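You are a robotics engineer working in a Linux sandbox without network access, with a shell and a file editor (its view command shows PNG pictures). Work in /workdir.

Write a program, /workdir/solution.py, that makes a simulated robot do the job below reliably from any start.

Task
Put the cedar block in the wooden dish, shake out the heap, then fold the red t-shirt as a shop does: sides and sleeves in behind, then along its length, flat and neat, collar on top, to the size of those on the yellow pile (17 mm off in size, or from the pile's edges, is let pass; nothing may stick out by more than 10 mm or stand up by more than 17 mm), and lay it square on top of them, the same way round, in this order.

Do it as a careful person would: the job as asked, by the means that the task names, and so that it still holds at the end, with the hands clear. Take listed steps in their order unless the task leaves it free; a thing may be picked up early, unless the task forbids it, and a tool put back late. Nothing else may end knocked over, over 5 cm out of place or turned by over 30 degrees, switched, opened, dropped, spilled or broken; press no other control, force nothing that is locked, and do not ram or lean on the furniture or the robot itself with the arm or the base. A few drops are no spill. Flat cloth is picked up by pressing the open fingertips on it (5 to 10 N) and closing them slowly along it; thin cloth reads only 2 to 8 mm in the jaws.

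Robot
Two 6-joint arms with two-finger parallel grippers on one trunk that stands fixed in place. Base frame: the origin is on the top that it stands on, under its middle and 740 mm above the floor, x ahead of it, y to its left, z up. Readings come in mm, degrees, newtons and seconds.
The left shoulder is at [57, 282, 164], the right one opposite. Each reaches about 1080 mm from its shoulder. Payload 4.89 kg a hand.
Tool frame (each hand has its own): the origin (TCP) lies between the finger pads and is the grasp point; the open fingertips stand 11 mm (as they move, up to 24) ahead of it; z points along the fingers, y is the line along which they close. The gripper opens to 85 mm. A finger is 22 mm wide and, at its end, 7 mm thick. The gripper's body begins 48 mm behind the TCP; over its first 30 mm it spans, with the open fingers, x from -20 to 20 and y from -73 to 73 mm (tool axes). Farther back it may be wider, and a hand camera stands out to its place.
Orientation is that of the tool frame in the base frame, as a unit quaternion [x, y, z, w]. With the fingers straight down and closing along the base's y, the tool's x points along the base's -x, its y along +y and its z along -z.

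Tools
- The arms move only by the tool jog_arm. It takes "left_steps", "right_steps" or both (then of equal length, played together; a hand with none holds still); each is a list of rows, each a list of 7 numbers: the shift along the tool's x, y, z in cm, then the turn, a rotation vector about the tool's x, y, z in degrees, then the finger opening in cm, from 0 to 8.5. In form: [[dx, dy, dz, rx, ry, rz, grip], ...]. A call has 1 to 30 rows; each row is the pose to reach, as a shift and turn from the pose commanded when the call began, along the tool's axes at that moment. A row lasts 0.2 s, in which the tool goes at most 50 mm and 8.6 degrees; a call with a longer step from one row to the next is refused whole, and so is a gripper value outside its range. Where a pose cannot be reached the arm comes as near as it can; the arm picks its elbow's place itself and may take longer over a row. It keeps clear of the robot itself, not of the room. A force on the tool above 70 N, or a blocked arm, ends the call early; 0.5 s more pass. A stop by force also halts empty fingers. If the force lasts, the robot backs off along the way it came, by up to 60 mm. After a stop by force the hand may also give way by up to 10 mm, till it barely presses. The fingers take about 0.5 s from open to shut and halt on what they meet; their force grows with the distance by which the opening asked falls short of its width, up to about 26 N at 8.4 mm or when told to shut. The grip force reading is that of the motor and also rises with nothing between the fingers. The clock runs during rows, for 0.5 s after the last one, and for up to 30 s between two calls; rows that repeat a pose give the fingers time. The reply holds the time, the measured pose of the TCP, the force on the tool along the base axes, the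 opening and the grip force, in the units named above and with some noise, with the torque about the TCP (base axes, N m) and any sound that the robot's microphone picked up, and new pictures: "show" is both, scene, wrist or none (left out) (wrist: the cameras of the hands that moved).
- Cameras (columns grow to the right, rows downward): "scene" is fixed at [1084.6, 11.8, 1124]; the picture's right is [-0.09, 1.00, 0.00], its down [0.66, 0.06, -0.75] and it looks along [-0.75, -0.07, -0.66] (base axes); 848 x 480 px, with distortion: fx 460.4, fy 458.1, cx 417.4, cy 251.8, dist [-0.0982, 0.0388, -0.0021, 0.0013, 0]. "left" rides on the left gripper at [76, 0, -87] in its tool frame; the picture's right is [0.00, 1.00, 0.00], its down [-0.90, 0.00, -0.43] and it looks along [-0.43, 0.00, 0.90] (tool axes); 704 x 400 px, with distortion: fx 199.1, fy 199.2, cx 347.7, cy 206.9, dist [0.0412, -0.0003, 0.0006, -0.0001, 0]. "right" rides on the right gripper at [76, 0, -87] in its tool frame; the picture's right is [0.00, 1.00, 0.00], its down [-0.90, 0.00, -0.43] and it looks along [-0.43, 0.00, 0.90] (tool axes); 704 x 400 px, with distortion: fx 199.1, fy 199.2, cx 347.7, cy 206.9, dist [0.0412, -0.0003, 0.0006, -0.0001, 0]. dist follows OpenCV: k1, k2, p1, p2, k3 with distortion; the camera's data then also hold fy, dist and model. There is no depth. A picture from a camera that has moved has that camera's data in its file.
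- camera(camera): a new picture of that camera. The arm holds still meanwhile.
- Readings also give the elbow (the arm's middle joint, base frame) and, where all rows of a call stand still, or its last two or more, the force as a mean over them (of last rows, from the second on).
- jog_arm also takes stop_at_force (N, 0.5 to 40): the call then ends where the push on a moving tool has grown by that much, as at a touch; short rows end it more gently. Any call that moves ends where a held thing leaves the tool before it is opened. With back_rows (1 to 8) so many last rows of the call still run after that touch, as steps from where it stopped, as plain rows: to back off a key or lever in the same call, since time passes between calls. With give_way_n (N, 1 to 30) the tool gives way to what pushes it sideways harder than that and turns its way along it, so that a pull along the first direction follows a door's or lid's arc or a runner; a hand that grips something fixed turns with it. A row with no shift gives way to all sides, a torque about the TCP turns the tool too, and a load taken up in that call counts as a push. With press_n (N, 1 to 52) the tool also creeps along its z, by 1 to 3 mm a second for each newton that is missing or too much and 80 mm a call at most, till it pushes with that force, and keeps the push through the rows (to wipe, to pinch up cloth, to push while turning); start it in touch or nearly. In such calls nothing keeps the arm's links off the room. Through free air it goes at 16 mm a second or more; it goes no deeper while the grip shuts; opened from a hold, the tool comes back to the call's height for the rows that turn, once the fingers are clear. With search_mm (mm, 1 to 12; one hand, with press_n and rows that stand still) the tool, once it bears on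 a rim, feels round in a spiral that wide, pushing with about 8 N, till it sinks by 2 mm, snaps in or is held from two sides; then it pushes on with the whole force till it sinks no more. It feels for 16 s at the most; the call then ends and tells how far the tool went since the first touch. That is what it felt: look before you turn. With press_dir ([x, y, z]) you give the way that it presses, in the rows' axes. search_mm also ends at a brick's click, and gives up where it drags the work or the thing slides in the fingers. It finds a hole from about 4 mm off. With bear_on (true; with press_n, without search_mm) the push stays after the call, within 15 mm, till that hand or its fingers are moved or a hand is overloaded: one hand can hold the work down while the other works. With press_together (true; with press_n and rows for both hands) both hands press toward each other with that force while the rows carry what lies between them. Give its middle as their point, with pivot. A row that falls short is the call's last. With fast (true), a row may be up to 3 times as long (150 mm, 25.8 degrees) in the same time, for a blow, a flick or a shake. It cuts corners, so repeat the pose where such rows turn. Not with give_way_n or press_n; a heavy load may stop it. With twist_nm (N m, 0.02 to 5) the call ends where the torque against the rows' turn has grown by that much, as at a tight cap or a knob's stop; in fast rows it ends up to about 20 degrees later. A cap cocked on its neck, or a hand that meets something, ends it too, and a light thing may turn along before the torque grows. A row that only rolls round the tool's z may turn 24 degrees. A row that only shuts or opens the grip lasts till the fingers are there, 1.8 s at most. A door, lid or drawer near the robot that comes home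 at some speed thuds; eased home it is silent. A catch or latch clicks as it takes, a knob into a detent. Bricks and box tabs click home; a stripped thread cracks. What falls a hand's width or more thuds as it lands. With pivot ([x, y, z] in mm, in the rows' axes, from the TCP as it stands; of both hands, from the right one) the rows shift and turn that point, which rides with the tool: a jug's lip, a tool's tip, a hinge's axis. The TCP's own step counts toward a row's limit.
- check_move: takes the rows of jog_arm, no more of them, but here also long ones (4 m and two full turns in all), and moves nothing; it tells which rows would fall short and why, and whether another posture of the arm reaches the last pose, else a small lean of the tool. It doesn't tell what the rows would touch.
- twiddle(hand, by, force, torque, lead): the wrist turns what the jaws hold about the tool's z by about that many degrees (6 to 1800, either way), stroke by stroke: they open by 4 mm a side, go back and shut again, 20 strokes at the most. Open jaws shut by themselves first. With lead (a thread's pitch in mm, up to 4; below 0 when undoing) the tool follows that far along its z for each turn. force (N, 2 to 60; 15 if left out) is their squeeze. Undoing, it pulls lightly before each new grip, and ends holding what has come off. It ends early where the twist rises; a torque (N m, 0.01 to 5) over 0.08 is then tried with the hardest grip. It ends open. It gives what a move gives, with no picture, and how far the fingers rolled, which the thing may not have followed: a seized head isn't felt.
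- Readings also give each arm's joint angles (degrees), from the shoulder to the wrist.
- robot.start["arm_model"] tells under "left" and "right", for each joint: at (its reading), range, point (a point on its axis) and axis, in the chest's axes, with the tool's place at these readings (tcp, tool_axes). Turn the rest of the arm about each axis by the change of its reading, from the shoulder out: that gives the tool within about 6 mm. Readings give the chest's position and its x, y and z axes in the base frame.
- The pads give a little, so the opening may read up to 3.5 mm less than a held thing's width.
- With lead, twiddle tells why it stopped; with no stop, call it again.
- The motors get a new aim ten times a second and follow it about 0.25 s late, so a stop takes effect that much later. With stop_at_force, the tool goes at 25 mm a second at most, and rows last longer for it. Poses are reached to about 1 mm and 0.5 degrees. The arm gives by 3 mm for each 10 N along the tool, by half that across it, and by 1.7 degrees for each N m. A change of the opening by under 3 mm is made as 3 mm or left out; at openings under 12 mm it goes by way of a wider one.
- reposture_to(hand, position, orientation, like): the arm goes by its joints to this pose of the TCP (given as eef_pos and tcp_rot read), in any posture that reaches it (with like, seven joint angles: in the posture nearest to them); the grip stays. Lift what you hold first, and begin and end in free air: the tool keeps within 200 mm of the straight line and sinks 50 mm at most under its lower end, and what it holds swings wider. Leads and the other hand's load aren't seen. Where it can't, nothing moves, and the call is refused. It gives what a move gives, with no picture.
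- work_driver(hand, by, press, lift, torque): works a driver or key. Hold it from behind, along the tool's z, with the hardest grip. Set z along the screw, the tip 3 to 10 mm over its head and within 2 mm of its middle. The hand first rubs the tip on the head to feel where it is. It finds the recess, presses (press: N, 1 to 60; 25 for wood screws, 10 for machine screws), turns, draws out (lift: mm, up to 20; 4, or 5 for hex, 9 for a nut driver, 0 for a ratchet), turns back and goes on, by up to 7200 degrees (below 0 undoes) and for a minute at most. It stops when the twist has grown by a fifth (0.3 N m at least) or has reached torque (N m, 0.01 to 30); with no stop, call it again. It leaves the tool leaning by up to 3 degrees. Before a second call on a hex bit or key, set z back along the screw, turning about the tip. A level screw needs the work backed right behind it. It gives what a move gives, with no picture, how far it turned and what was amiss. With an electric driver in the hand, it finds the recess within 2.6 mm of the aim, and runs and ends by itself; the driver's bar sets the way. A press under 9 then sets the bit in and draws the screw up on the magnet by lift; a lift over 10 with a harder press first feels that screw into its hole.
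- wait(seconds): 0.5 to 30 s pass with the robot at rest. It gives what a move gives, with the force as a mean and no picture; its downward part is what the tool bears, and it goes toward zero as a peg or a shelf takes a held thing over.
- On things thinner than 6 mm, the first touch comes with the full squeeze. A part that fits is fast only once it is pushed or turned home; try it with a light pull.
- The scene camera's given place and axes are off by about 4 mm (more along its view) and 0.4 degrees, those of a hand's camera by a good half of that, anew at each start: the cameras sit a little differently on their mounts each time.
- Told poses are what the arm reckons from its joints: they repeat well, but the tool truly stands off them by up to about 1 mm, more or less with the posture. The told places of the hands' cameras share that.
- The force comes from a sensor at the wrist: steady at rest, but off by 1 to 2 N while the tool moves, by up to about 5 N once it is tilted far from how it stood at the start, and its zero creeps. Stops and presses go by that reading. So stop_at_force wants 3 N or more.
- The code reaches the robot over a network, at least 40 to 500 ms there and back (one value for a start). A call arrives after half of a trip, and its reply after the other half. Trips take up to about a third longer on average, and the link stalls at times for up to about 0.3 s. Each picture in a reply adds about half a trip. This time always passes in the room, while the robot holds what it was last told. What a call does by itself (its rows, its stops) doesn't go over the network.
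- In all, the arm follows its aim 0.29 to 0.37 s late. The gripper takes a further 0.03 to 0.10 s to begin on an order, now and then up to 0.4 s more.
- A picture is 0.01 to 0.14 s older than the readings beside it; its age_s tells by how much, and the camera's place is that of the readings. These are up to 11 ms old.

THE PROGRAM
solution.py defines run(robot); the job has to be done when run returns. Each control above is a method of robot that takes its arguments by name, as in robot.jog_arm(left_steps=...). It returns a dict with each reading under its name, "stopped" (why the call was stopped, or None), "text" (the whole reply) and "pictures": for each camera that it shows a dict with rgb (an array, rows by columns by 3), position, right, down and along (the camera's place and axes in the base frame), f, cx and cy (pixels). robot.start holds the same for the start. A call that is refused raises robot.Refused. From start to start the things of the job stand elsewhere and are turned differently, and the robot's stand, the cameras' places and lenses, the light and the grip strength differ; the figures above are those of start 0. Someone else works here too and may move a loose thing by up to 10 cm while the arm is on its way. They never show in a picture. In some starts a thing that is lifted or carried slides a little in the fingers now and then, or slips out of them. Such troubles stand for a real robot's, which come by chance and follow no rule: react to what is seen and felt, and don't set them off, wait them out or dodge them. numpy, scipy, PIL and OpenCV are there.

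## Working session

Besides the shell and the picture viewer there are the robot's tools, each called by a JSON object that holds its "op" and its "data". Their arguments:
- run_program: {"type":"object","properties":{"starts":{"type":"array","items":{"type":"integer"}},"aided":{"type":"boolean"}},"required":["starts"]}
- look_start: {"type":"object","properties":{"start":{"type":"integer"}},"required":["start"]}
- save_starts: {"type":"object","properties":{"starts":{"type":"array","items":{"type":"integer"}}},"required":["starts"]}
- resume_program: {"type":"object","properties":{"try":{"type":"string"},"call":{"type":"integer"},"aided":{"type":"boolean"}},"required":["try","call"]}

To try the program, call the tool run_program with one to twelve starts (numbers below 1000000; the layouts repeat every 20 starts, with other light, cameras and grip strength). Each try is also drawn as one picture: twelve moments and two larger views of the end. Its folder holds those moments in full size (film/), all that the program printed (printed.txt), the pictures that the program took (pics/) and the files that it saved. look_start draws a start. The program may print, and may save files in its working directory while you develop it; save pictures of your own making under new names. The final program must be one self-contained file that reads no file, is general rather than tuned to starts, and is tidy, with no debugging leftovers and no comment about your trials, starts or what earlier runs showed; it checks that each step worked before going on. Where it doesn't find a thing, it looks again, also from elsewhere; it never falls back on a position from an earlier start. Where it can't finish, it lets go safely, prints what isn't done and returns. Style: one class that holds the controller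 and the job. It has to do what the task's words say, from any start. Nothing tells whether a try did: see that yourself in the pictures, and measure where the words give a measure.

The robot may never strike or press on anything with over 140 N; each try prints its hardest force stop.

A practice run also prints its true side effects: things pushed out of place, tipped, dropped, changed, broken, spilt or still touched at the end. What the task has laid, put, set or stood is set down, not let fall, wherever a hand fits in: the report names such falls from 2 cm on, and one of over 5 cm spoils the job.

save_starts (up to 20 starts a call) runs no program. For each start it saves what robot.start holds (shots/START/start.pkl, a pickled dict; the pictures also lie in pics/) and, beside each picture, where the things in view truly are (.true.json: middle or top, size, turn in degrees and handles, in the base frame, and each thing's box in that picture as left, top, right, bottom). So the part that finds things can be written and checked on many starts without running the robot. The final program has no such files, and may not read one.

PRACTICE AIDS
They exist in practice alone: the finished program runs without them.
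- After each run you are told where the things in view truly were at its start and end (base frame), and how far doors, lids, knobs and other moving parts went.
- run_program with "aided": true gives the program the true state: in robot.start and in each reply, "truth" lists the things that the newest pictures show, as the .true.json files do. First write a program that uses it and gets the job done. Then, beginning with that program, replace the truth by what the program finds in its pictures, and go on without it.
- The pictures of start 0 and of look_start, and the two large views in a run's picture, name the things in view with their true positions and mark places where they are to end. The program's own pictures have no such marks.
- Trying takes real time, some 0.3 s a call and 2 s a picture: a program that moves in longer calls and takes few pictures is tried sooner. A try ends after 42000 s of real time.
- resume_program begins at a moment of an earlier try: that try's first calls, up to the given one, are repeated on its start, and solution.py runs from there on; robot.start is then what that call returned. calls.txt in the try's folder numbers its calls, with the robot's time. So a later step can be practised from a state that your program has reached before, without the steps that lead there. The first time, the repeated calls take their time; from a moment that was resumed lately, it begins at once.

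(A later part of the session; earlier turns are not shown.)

View /workdir/pics/o.png

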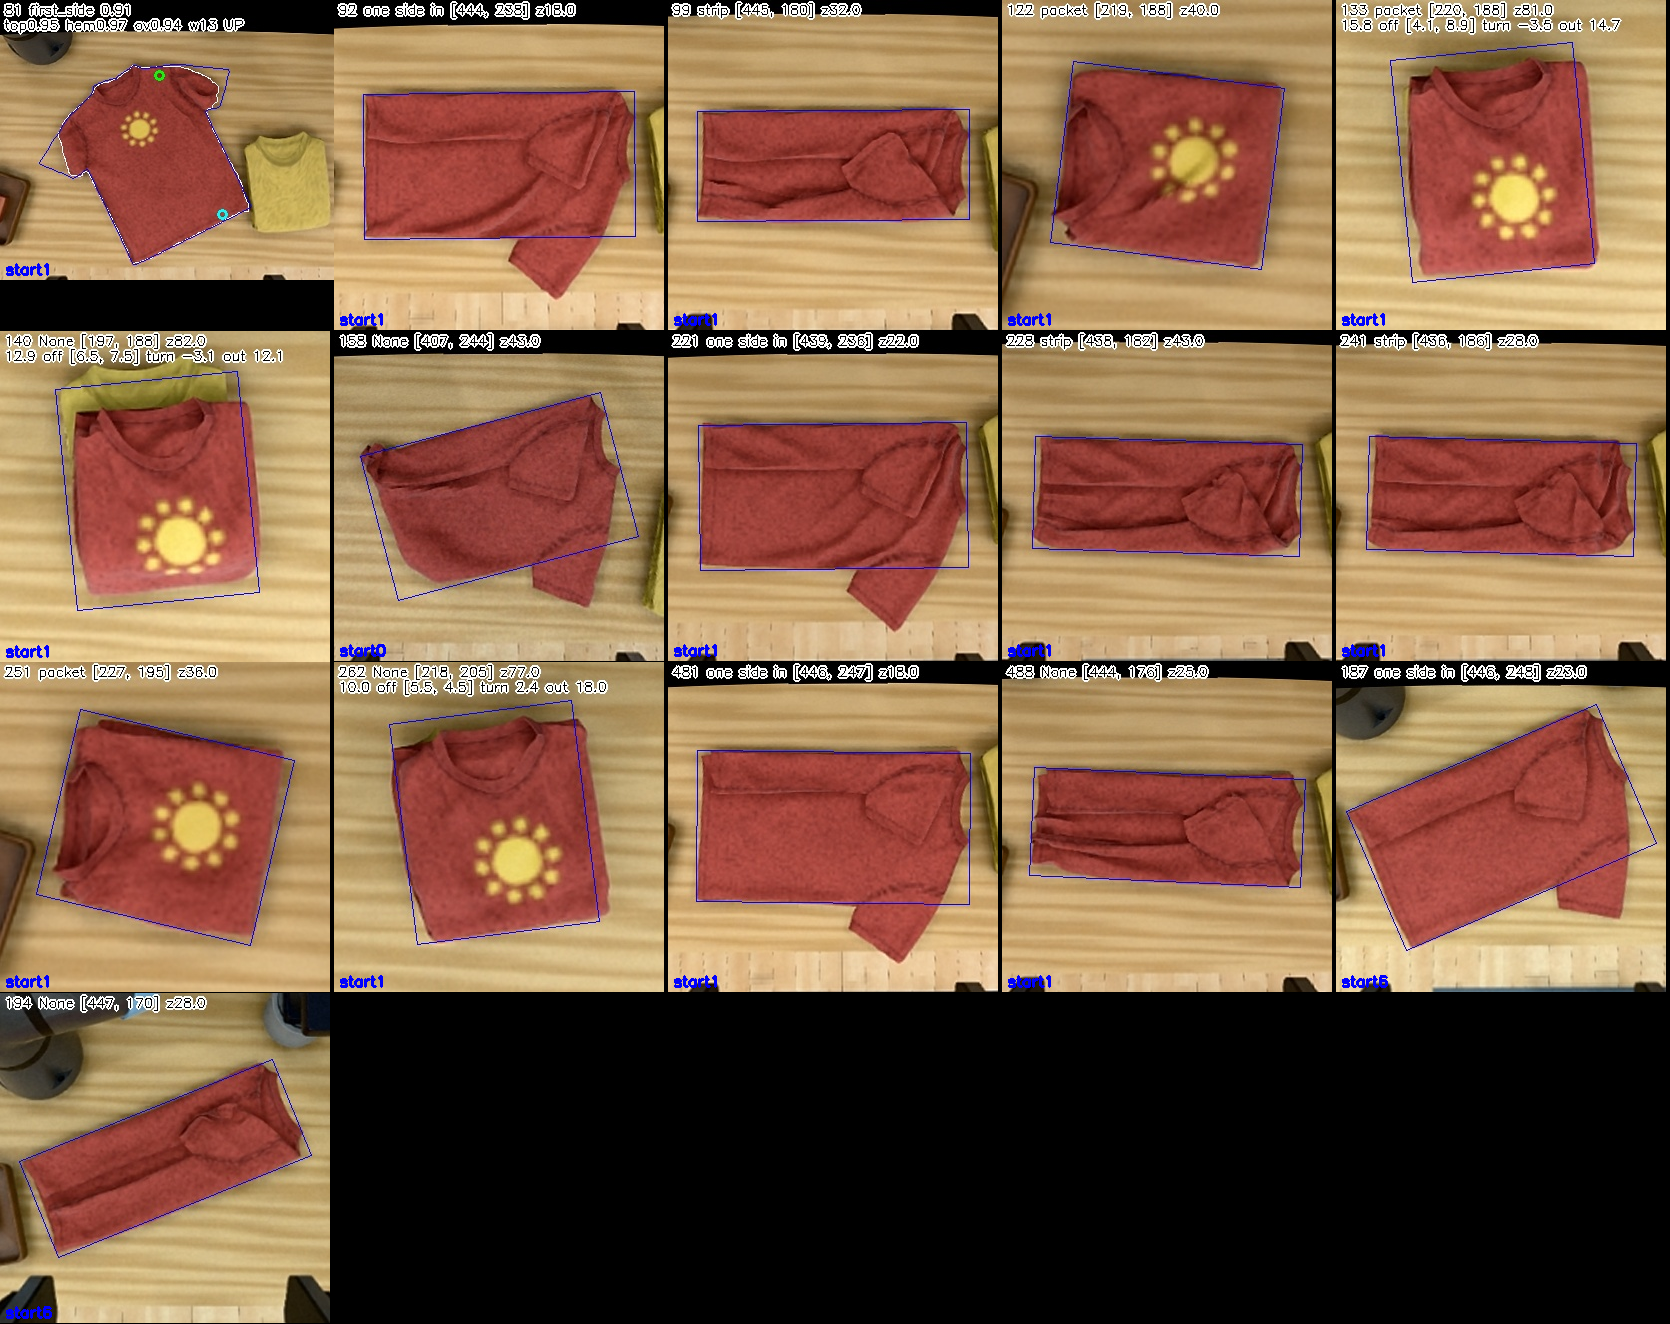

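```bash
cd /workdir && ls && wc -l src/* dev/*.py dev/exp/* && cat src/a_head.py
```

```text
dev
log.txt
pics
runs
shots
solution.py
src
start0
   244 src/a_head.py
   275 src/b_see.py
   706 src/c_job.py
     4 src/z_run.py
   164 dev/base.py
     5 dev/build.py
    29 dev/calib.py
    30 dev/cam.py
    19 dev/draw.py
    59 dev/dry.py
    27 dev/e1.py
    31 dev/feas.py
    26 dev/feas2.py
    28 dev/fit.py
    18 dev/kin.py
    13 dev/lay.py
    19 dev/lg.py
     8 dev/lib.py
    14 dev/show.py
    73 dev/vis.py
    10 dev/wk.py
    72 dev/wrap.py
     1 dev/exp/all.py
     3 dev/exp/block.py
    34 dev/exp/calib.py
     7 dev/exp/d1.py
    12 dev/exp/d3.py
   204 dev/exp/foldlib.py
     3 dev/exp/t1.py
     4 dev/exp/unfold.py
  2142 total
"""Put the block in the dish, shake out the red t-shirt, fold it and lay it on the yellow pile.

Lengths are in mm and angles in degrees, in the base frame. A hand's pose is seven numbers:
the place of the fingertips (x, y, z), the yaw of the tool (the fingers close at right angles
to it), the lean of the wrist away from the upright (along x and y) and the finger opening.
"""
from contextlib import suppress
from types import SimpleNamespace

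import cv2
import numpy as np
from scipy import ndimage
from scipy.spatial.transform import Rotation

HANDS = ("left", "right")


def vec(*numbers):
    return np.array(numbers, float)


def heading(angle):
    angle = np.radians(angle)
    return np.stack([np.cos(angle), np.sin(angle)], -1)


def bearing(direction):
    return np.degrees(np.arctan2(direction[..., 1], direction[..., 0]))


def wrap(angle):
    return (angle + 180) % 360 - 180


def length(vector):
    return np.linalg.norm(vector, axis=-1)


def unit(vector):
    return vector / np.maximum(length(vector), 1e-9)[..., None]


def leftward(direction):
    return np.stack([-direction[..., 1], direction[..., 0]], -1)


def pose(place, height, yaw, opening=0.0, lean=(0.0, 0.0)):
    return vec(place[0], place[1], height, yaw, lean[0], lean[1], opening)


def changed(old, rise=0.0, shift=(0.0, 0.0), opening=None):
    return pose(old[:2] + shift, old[2] + rise, old[3], old[6] if opening is None else opening, old[4:6])


def along(corners, step):
    """Points spread evenly along a chain of corners."""
    points = []
    for a, b in zip(corners, corners[1:]):
        count = max(1, round(length(b - a) / step))
        points += [a + (b - a) * (k + 0.5) / count for k in range(count)]
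    return np.array(points)


# ---------------------------------------------------------------------------- the arms

SHOULDER = vec(60, -420, 164)
JOINT_RANGE = np.array([[-170, 170], [-95, 112], [2, 158], [-66, 273], [15, 165], [-175, 175]])
# Each link is a row of balls between two points of the arm:
# the points, the stretch between them that it covers, the radii at its ends, the count.
LINKS = {"foot": ((0, 1), (0, 1), (72, 72), 2), "shoulder": ((1, 2), (0, 1.07), (82, 93), 3),
         "upper arm": ((2, 3), (0.2, 0.53), (54, 64), 3), "elbow cap": ((2, 3), (0.69, 0.89), (74, 107), 3),
         "elbow": ((4, 3), (0, 0.6), (70, 70), 2), "forearm": ((4, 5), (0.15, 0.9), (52, 56), 7),
         "wrist": ((5, 6), (0, 0.8), (62, 75), 3), "knuckle": ((6, 7), (0.45, 0.96), (40, 51), 2),
         "hand": ((7, 8), (0.2, 1.3), (42, 38), 6), "camera": ((9, 9), (0, 0), (25, 25), 1),
         "fingers": ((10, 11), (0, 1), (22, 22), 2)}
BALL_MIX = np.array([np.eye(12)[a] * (1 - f) + np.eye(12)[b] * f
                     for (a, b), stretch, _, count in LINKS.values() for f in np.linspace(*stretch, count)])
BALL_RADIUS = np.concatenate([np.linspace(*radii, count) for _, _, radii, count in LINKS.values()])
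BALL_LINK = np.repeat(np.arange(len(LINKS)), [link[3] for link in LINKS.values()])
LEANS = np.array([(x, y) for x in range(-56, 57, 8) for y in range(-56, 57, 8) if np.hypot(x, y) <= 57], float)
ARM_GAP, HOVER = 10, 22
HALF_WAY_DOWN = vec(0, 0, HOVER / 2, 0, 0, 0, 0)


def finger_reach(opening):
    """How far the fingertips stand ahead of the TCP."""
    return 24 - 57 * (1 - np.sqrt(1 - ((opening / 2 - 5) / 57) ** 2))


def tilting(lean):
    lean = np.radians(lean)
    return Rotation.from_rotvec(np.stack([-lean[..., 1], lean[..., 0], 0 * lean[..., 0]], -1)).as_matrix()


def tool_frames(poses):
    """TCP places and tool axes (as columns) of a list of poses."""
    upright = np.zeros((len(poses), 3, 3))
    upright[:, :2, 0] = -heading(poses[:, 3])
    upright[:, :2, 1] = heading(poses[:, 3] + 90)
    upright[:, 2, 2] = -1
    axes = tilting(poses[:, 4:6]) @ upright
    return poses[:, :3] - axes[..., 2] * finger_reach(poses[:, 6:]), axes


def arm_shape(hand, poses):
    """Balls that cover the arm in its elbow-up posture, and the room left to its joints' ends."""
    def dot(a, b):
        return (a * b).sum(1)

    tcp, axes = tool_frames(poses)
    side = -1 if hand == "left" else 1
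    mirror, up = vec(1, side, 1), vec(0, 0, 1)
    tool_x, tool_z = axes[..., 0] * mirror, axes[..., 2] * mirror
    wrist = tcp * mirror - 242 * tool_z
    radius = np.maximum(length((wrist - SHOULDER)[:, :2]), 1)
    pan = np.radians(bearing(wrist - SHOULDER)) - np.arcsin(np.minimum(134 / radius, 1))
    out = np.stack([np.cos(pan), np.sin(pan), 0 * pan], 1)
    inward = np.cross(up, out)
    knuckle = unit(np.cross(tool_z, inward))
    reach, rise = dot(wrist - 100 * knuckle - SHOULDER, out), (wrist - 100 * knuckle - SHOULDER)[:, 2]
    cosine = (reach ** 2 + rise ** 2 - 425 ** 2 - 392 ** 2) / (2 * 425 * 392)
    bend = np.arccos(np.clip(cosine, -1, 1))
    lift = np.arctan2(reach, rise) - np.arctan2(392 * np.sin(bend), 425 + 392 * np.cos(bend))
    joints = np.degrees(np.stack([
        pan, lift, bend, lift + bend + np.arctan2(knuckle[:, 2], dot(knuckle, out)),
        np.arccos(np.clip(dot(tool_z, inward), -1, 1)),
        np.arctan2(dot(np.cross(tool_x, knuckle), tool_z), -dot(tool_x, knuckle))], 1))
    joints[:, 5] += 360 * np.round((joints[:, 0] - side * poses[:, 3] - joints[:, 5]) / 360)
    room = 5 * np.minimum(joints - JOINT_RANGE[:, 0], JOINT_RANGE[:, 1] - joints).min(1)
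    room = np.minimum.reduce([room, radius - 160, (0.96 - cosine) * 300])
    shoulder = SHOULDER + 0 * out
    elbow = shoulder + 425 * (np.sin(lift)[:, None] * out + np.cos(lift)[:, None] * up)
    chain = [shoulder - 100 * up, shoulder, shoulder + 138 * inward, elbow + 138 * inward, elbow,
             shoulder + reach[:, None] * out + rise[:, None] * up, wrist - 100 * knuckle, wrist]
    on_tool = [(0, 0, -70), (76, 0, -87), (0, 42, -45), (0, -42, -45)]
    points = [p * mirror for p in chain] + [tcp + axes @ vec(*p) for p in on_tool]
    return (BALL_MIX @ np.stack(points, 1)).astype(np.float32), room


def ball_gap(balls, others, mine=slice(None), theirs=slice(None)):
    a, b = balls[..., mine, :], others[..., theirs, :]
    squares = (a * a).sum(-1)[..., None] + (b * b).sum(-1)[..., None, :] - 2 * a @ np.swapaxes(b, -1, -2)
    gaps = np.sqrt(np.maximum(squares, 0)) - (BALL_RADIUS[mine][:, None] + BALL_RADIUS[theirs]).astype(np.float32)
    return gaps.min((-1, -2))


def arm_room(hand, poses, table_edge):
    """The arm's balls and their least distance from its own body, the mast, the top and the room.

    The bench stands between a wall on the left and a pillar on the right.
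    """
    balls, room = arm_shape(hand, poses)
    x, y, z = np.moveaxis(balls, -1, 0)
    behind = min(table_edge - 625, 0)
    wall = np.hypot(np.maximum(x - behind + 65, 0), np.maximum(477 - y, 0))
    pillar = np.hypot(np.maximum(x - behind - 70, 0), np.maximum(y + 532, 0))
    mast = np.minimum(np.hypot(x - 25 + 0.236 * z, y) - 28, length(balls - vec(0, 0, 50)) - 60)
    moving = BALL_LINK >= 2
    gaps = [(np.minimum.reduce([wall, pillar, mast]) - BALL_RADIUS)[:, moving].min(1),
            (z - BALL_RADIUS)[:, moving & (BALL_LINK <= 7)].min(1) - 35,
            ball_gap(balls, balls, BALL_LINK >= 7, BALL_LINK <= 3), room]
    return balls, np.minimum.reduce(gaps)


def best_leans(hand, path, fixed, others, table_edge):
    """Lean the wrist along a path of poses, as little as keeps the arm clear of everything."""
    options = np.repeat(path[:, None], len(LEANS), 1)
    astray = length(LEANS - path[:, None, 4:6])
    options[..., 4:6] = LEANS
    balls, room = arm_room(hand, options.reshape(-1, 7), table_edge)
    balls = balls.reshape(len(path), len(LEANS), -1, 3)
    room = np.minimum(room.reshape(len(path), -1), ball_gap(balls, others[:, None]) - ARM_GAP)
    cost = astray ** 2 / 10 + np.maximum(16 - room, 0) ** 2 * 4
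    cost[fixed] = 1e4 * astray[fixed] ** 2
    change = length(LEANS[:, None] - LEANS)
    change = change ** 2 * np.where(change < 12, 0.3, 30)
    total, came_from = cost[0], []
    for row in cost[1:]:
        came_from.append((total + change).argmin(1))
        total = row + (total + change).min(1)
    picks = [total.argmin()]
    for previous in came_from[::-1]:
        picks.append(previous[picks[-1]])
    leaned = path.copy()
    leaned[~fixed, 4:6] = ndimage.gaussian_filter1d(LEANS[picks[::-1]], 0.7, axis=0, mode="nearest")[~fixed]
    leaned[~fixed, 2] = np.maximum(leaned[:, 2], 3 + 15 * np.sin(np.radians(length(leaned[:, 4:6]))))[~fixed]
    return leaned


def pair_room(paths, table_edge):
    """The least clearance of the two arms, pose by pose."""
    (left, left_room), (right, right_room) = (arm_room(hand, paths[hand], table_edge) for hand in HANDS)
    return np.minimum.reduce([left_room, right_room, ball_gap(left, right) - ARM_GAP])


def line_of(pair):
    """Bearing from the right hand's place to the left hand's; 90 is the natural one."""
    return wrap(bearing(pair[..., 0, :2] - pair[..., 1, :2]) - 90) + 90


def stance_options(places, height, yaws, pitches, opening):
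    """For each place, the poses with any of its yaws and any lean about the fingers' line."""
    options = np.zeros((len(places), yaws.shape[1], len(pitches), 7))
    options[..., :2] = places[:, None, None]
    options[..., 2] = height + 9 * abs(np.sin(np.radians(pitches)))
    options[..., 3] = yaws[..., None]
    options[..., 4:6] = heading(yaws)[:, :, None] * pitches[:, None]
    options[..., 6] = opening
    return options.reshape(len(places), -1, 7)


def cramp(room):
    return np.maximum(22 - room, 0) ** 2 / 8 + 1000 * (room < 4)


def best_stances(pairs, height, table_edge, twists=(0,), pitches=(0, 20, -20), opening=32):
    """For pairs of places: both hands' poses, closing across the line between them, and their cost."""
    options, balls, costs = [], [], []
    for index, hand in enumerate(HANDS):
        yaws = line_of(pairs)[:, None] + vec(*twists) - 180 * (hand == "left")
        options.append(stance_options(pairs[:, index], height, yaws, vec(*pitches), opening))
        shape, room = arm_room(hand, options[-1].reshape(-1, 7) + HALF_WAY_DOWN, table_edge)
        balls.append(shape.reshape(len(pairs), -1, len(BALL_RADIUS), 3))
        liking = (np.minimum(abs(vec(*twists)), 30)[:, None] / 10 + vec(*pitches) ** 2 / 40).ravel()
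        costs.append(cramp(room).reshape(len(pairs), -1) + liking)
    total = costs[0][:, :, None] + costs[1][:, None] + cramp(ball_gap(balls[0][:, :, None], balls[1][:, None]) - ARM_GAP)
    rows = np.arange(len(pairs))
    left, right = np.unravel_index(total.reshape(len(pairs), -1).argmin(1), total.shape[1:])
    return np.stack([options[0][rows, left], options[1][rows, right]], 1), total[rows, left, right]


def spread(corners, counts):
    """Poses between corners, so many for each leg, with the first corner in front."""
    legs = [np.linspace(a, b, count + 1)[1:] for a, b, count in zip(corners, corners[1:], counts)]
    return np.vstack([corners[:1]] + legs)


def rows_needed(path, step, turn):
    tcp, axes = tool_frames(path)
    turns = Rotation.from_matrix(np.swapaxes(axes[:-1], 1, 2) @ axes[1:]).magnitude()
    need = np.maximum.reduce([length(np.diff(tcp, axis=0)) / step, np.degrees(turns) / turn,
                              abs(np.diff(path[:, 3])) / turn])
    return np.maximum(np.ceil(need - 1e-6), 1).astype(int)
```

```bash
cd /workdir && cat src/b_see.py
```

```text
# ---------------------------------------------------------------------------- the pictures

CELL = 2.0
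CORNER = vec(-200, -780)
GRID = np.stack(np.meshgrid(np.arange(CORNER[0], 780, CELL), np.arange(CORNER[1], 560, CELL), indexing="ij"), -1)


def plan_view(picture, height):
    """A picture as seen from straight above on a level plane.

    Gives redness, yellowness and brightness, each relative to the bare top, and where it saw.
    """
    rays = np.dstack([GRID, np.full(GRID.shape[:2], float(height))]) - picture["position"]
    depth = np.maximum(rays @ picture["along"], 1e-3)
    x, y = rays @ picture["right"] / depth, rays @ picture["down"] / depth
    k1, k2, p1, p2, k3 = picture["dist"]
    r2 = np.minimum(x * x + y * y, 6)
    gain = 1 + k1 * r2 + k2 * r2 ** 2 + k3 * r2 ** 3
    column = picture["cx"] + picture["f"] * (x * gain + 2 * p1 * x * y + p2 * (r2 + 2 * x * x))
    row = picture["cy"] + picture["fy"] * (y * gain + p1 * (r2 + 2 * y * y) + 2 * p2 * x * y)
    rgb = np.asarray(picture["rgb"])
    seen = (r2 < 6) & (column > 2) & (column < rgb.shape[1] - 3) & (row > 3) & (row < 0.75 * rgb.shape[0])
    column, row = (np.where(seen, a, -9).astype(np.float32) for a in (column, row))
    image = cv2.remap(rgb, column, row, cv2.INTER_LINEAR).astype(np.float32)
    logs = np.log(image + 6)
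    colour = np.dstack([logs[..., 0] - logs[..., 1], logs[..., 1] - logs[..., 2], logs.mean(-1)])
    wood = colour[seen & (GRID[..., 0] < 650) & (abs(GRID[..., 1] + 100) < 550)]
    wood = wood[wood[:, 2] > np.percentile(wood[:, 2], 90) - 0.45]
    colour -= np.median(wood, 0)
    fingers = (row > 0.54 * rgb.shape[0]) & (colour[..., 2] < -1.0) & (colour[..., 0] < 0.1)
    return colour, seen & ~fingers


def cells(points):
    return (np.asarray(points, float) - CORNER) / CELL


def sample(field, points):
    return ndimage.map_coordinates(field.astype(np.float32, copy=False), np.moveaxis(cells(points), -1, 0),
                                   order=1, mode="nearest")


def painted(outline):
    image = np.zeros(GRID.shape[:2], np.uint8)
    cv2.fillPoly(image, [np.round(cells(outline)[:, ::-1] * 8).astype(np.int32)], 1, shift=3)
    return image > 0


def depth_in(mask):
    """Distance from the mask's border: positive inside, negative outside."""
    inside, outside = (cv2.distanceTransform(m.astype(np.uint8), cv2.DIST_L2, 5) for m in (mask, ~mask))
    return np.where(mask, inside - 0.5, 0.5 - np.minimum(outside, 999)) * CELL


def patches(mask, least_area):
    """The connected parts of a mask with their holes filled, largest first."""
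    mask = cv2.morphologyEx(mask.astype(np.uint8), cv2.MORPH_OPEN, np.ones((3, 3), np.uint8))
    count, labels, stats, _ = cv2.connectedComponentsWithStats(mask, connectivity=4)
    order = sorted(range(1, count), key=lambda k: -stats[k, cv2.CC_STAT_AREA])
    return [painted(border(labels == k)) for k in order if stats[k, cv2.CC_STAT_AREA] * CELL ** 2 >= least_area]


def border(mask):
    """The mask's outline, running anticlockwise."""
    contours = cv2.findContours(mask.astype(np.uint8), cv2.RETR_EXTERNAL, cv2.CHAIN_APPROX_NONE)[0]
    points = CORNER + max(contours, key=len)[:, 0, ::-1] * CELL
    return points if cv2.contourArea(points.astype(np.float32), True) > 0 else points[::-1]


def tips(mask):
    """The places where the mask's outline turns outward sharply."""
    outline = ndimage.gaussian_filter1d(border(mask), 2, axis=0, mode="wrap")
    turn = wrap(bearing(np.roll(outline, -13, 0) - outline) - bearing(outline - np.roll(outline, 13, 0)))
    return outline[(turn > 30) & (turn == ndimage.maximum_filter1d(turn, 25, mode="wrap"))]


def inside(depth, place, margin):
    """The point nearest to a place that lies so far inside the mask."""
    points = GRID[depth >= min(margin, depth.max())]
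    return points[length(points - place).argmin()]


def is_red(colour):
    return (colour[..., 0] > 0.30) & (colour[..., 1] < 0.05 + 0.25 * colour[..., 0])


def is_yellow(colour):
    return colour @ vec(-2, 1, 0.15) > 0.19


def rectangle(mask):
    """The box round a mask: its middle, the bearing of its long side and its size."""
    middle, (a, b), angle = cv2.minAreaRect(border(mask).astype(np.float32))
    return SimpleNamespace(middle=vec(*middle), angle=angle if a > b else angle + 90, mask=mask,
                           size=vec(max(a, b), min(a, b)) + CELL)


def frame(middle, angle):
    return SimpleNamespace(middle=middle, angle=angle)


def in_box(box, points):
    """Points as seen from a box or frame: along its length and to its left."""
    return (points - box.middle) @ heading(vec(box.angle, box.angle + 90)).T


def from_box(box, points):
    return box.middle + np.asarray(points, float) @ heading(vec(box.angle, box.angle + 90))


def within(box, points):
    """How far points lie inside a box's sides."""
    return (box.size / 2 - abs(in_box(box, points))).min(-1)


def best_box(mask, seen, size, slack):
    """The well-filled box of about the given size that lies wholly in view, if there is one."""
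    boxes = [rectangle(patch) for patch in patches(mask & seen, 0.4 * size.prod())]
    boxes = [box for box in boxes if (abs(box.size - size) < slack).all() and in_view(box.mask, seen)
             and box.mask.sum() * CELL ** 2 > 0.75 * box.size.prod()]
    return min(boxes, key=lambda box: length(box.size - size), default=None)


def in_view(mask, seen):
    return (ndimage.binary_dilation(mask, iterations=3) & ~mask & ~seen).sum() < 40


def front_edge(first, second):
    """The top ends where two views from different places no longer agree on its plane."""
    band = (GRID[0, :, 1] > -400) & (GRID[0, :, 1] < -20)
    grains, both = [], True
    for picture in (first, second):
        colour, seen = plan_view(picture, 0)
        grain = ndimage.gaussian_filter(colour[..., 2], (1, 3)) - ndimage.gaussian_filter(colour[..., 2], (4, 12))
        grains.append(grain[:, band])
        both = both & ndimage.binary_erosion(seen, iterations=6)[:, band]
    a, b = (g * both - (g * both).mean(1, keepdims=True) for g in grains)
    agreement = 2 * (a * b).sum(1) / ((a * a + b * b).sum(1) + 1e-9)
    usable = (GRID[:, 0, 0] > 330) & (both.mean(1) > 0.4)
    return GRID[np.argmax(np.cumsum((agreement - 0.6) * usable)), 0, 0]


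# ---------------------------------------------------------------------------- the shirt's pattern

# Half of the flat shirt, as (up from the hem, out from the middle).
HEM, ARMPIT, CUFF_LOW, CUFF_TIP, SHOULDER_SEAM = vec(0, 148), vec(256, 148), vec(248, 184), vec(318, 241), vec(390, 136)
NECKLINE = np.array([(405, 94), (416, 64), (434, 51), (425, 0)], float)
MOTIF = vec(290, 0)
FLIP = vec(1, -1)


def both_halves(points):
    return np.vstack([points, points[::-1] * FLIP])


SHIRT = both_halves(np.vstack([HEM, ARMPIT, CUFF_LOW, CUFF_TIP, SHOULDER_SEAM, NECKLINE]))
TRUNK = both_halves(np.vstack([HEM, ARMPIT, SHOULDER_SEAM, NECKLINE]))
TOP_EDGE = both_halves(along(np.vstack([SHOULDER_SEAM, NECKLINE]), 10))
HEM_EDGE = both_halves(along(np.vstack([vec(0, 0), HEM, vec(235, 148)]), 10))
TRUNK_EDGE = np.vstack([TOP_EDGE, HEM_EDGE])
# Where it is held by its top or its hem, as the left and the right hand lay it down.
BY_TOP, BY_HEM = np.array([(384, -118), (384, 118)], float), np.array([(14, 134), (14, -134)], float)
# The line of the first fold, and the outline that it leaves.
BY_SIDE = np.array([(384, 91), (16, 91)], float)
ONE_SIDE_IN = np.vstack([vec(0, 91), vec(405, 91), SHIRT[7:]])
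# Cloth that was hung by one point, as (out from that point, across).
ROPE = np.array([(0, 40), (200, 120), (440, 60), (440, -60), (200, -120), (0, -40)], float)


def warp_terms(points):
    u, v = (points[..., 0] - 215) / 200, points[..., 1] / 200
    return np.stack([u, v, u * v, u * u, v * v], -1)


def placed(fit, points):
    """Where points of the pattern lie, for a fit (x, y, heading in radians, ten terms of warp)."""
    points = np.asarray(points, float)
    local = points - vec(215, 0) + warp_terms(points) @ fit[3:].reshape(2, 5).T
    up = heading(np.degrees(fit[2]))
    return fit[:2] + local[..., :1] * up + local[..., 1:] * leftward(up)


def fit_edge(depth, edge, fit, give=1.0):
    """Slide, turn and slightly warp a part of the pattern's outline onto the border of a mask."""
    terms, fit = warp_terms(edge), fit.copy()
    for reach, stiffness in ((30, 120), (20, 40), (20, 20), (12, 8), (12, 4), (8, 2.4), (8, 1.6), (6, 1.2), (6, 1.2)):
        points = placed(fit, edge)
        miss = sample(depth, points)
        normal = np.stack([sample(depth, points + d) - sample(depth, points - d) for d in 3 * np.eye(2)], -1) / 6
        up = heading(np.degrees(fit[2]))
        jacobian = np.column_stack([normal, (normal * leftward(points - fit[:2])).sum(1) / 200,
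                                    terms * (normal @ up)[:, None], terms * (normal @ leftward(up))[:, None]])
        weight = 1 / (1 + (miss / reach) ** 2)
        hold = np.r_[np.full(3, 0.01), np.full(10, stiffness / give)]
        step = np.linalg.solve(jacobian.T @ (jacobian * weight[:, None]) + np.diag(hold),
                               -jacobian.T @ (weight * miss) - hold * np.r_[0, 0, 0, fit[3:]])
        step[2] /= 200
        fit += step
    return fit


def match(depth, points, slack=8):
    return np.exp(-(sample(depth, points) / slack) ** 2).mean(-1)


def rigid(place, angle):
    return np.r_[place, np.radians(angle), np.zeros(10)]


def seeds(depth, outline, edge, anchor, count=5):
    """Unwarped fits that put one point of the pattern on the outline and best match an edge."""
    angles = np.arange(0, 360, 6)
    up = heading(angles)[:, None]
    points = np.vstack([edge[::2], vec(215, 0)]) - anchor
    points = outline[:, None, None] + points[:, :1] * up + points[:, 1:] * leftward(up)
    score = match(depth, points[:, :, :-1], 14) * (sample(depth, points[:, :, -1]) > -40)
    score *= score == ndimage.maximum_filter(score, 7, mode="wrap")
    best = zip(*np.unravel_index(np.argsort(-score, None)[:count], score.shape))
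    return [rigid(points[i, k, -1], angles[k]) for i, k in best]


def read_shirt(colour, mask):
    """Fit the pattern to the cloth, and tell how well its top and its hem match and which face is up."""
    depth, outline = depth_in(mask), border(mask)[::5]
    starts = [fit for edge, anchor in ((HEM_EDGE, vec(0, 0)), (TRUNK_EDGE, vec(0, 0)), (TRUNK_EDGE, NECKLINE[-1]))
              for fit in seeds(depth, outline, edge, anchor)]
    motif = (colour[..., 1] - colour[..., 0] > 0.1) & (depth > 6)
    readings = []
    for start in starts:
        fit = fit_edge(depth, TRUNK_EDGE, start)
        whole = painted(placed(fit, along(np.vstack([SHIRT, SHIRT[0]]), 25)))
        shirt = SimpleNamespace(mask=mask, depth=depth, fit=fit, face_up=motif.sum() * CELL ** 2 > 500,
                                top=match(depth, placed(fit, TOP_EDGE)), hem=match(depth, placed(fit, HEM_EDGE)),
                                overlap=(whole & mask).sum() / (whole | mask).sum(), warp=length(fit[3:]))
        astray = length(GRID[motif].mean(0) - placed(fit, MOTIF)) if shirt.face_up else 0
        shirt.score = shirt.top / 2 + shirt.hem + shirt.overlap - shirt.warp / 200 - min(max(astray - 30, 0) / 150, 0.5)
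        readings.append(shirt)
    return max(readings, key=lambda shirt: shirt.score)


def span(work, axis, at):
    """The two ends of the folded cloth along one axis of its frame, at a place on the other."""
    points = in_box(work, work.outline)
    apart = abs(points[:, 1 - axis] - at)
    crossing = points[apart < apart.min() + 3, axis]
    return vec(crossing.min() - 1, crossing.max() + 1)


def read_folds(cloth, angle):
    """Measure cloth that is being folded, in a frame along its first fold, and tell its stage.

    The angle is a rough bearing of that fold, from the hem toward the collar.
    """
    work = frame(cloth.middle, angle)
    work.outline = border(cloth.mask)
    for _ in range(4):
        ahead = in_box(work, work.outline)[:, 0]
        stations = np.linspace(ahead.min() + 35, ahead.max() - 35, 24)
        right, left = np.array([span(work, 1, station) for station in stations]).T
        widths = left - right
        straight = left if widths.max() > 230 else (left + right) / 2
        work.angle += np.degrees(np.arctan2(np.median(straight[12:] - straight[:12]), stations[12] - stations[0]))
    work.size = vec(np.ptp(ahead) + CELL, np.median(widths))
    work.middle = from_box(work, ((ahead.min() + ahead.max()) / 2, np.median(left) - work.size[1] / 2))
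    narrow = 166 < widths.min() and widths.max() < 202
    if np.ptp(left) > 16:
        work.stage = None
    elif 208 < work.size[0] < 243:
        work.stage = "packet" if narrow and cloth.face_up else None
    elif 400 < work.size[0] < 450 and not cloth.face_up:
        sleeve_out = 215 < widths[:11].min() and widths[:11].max() < 265 and 295 < widths.max() < 355
        work.stage = "strip" if narrow else "one side in" if sleeve_out else None
    else:
        work.stage = None
    return work
```

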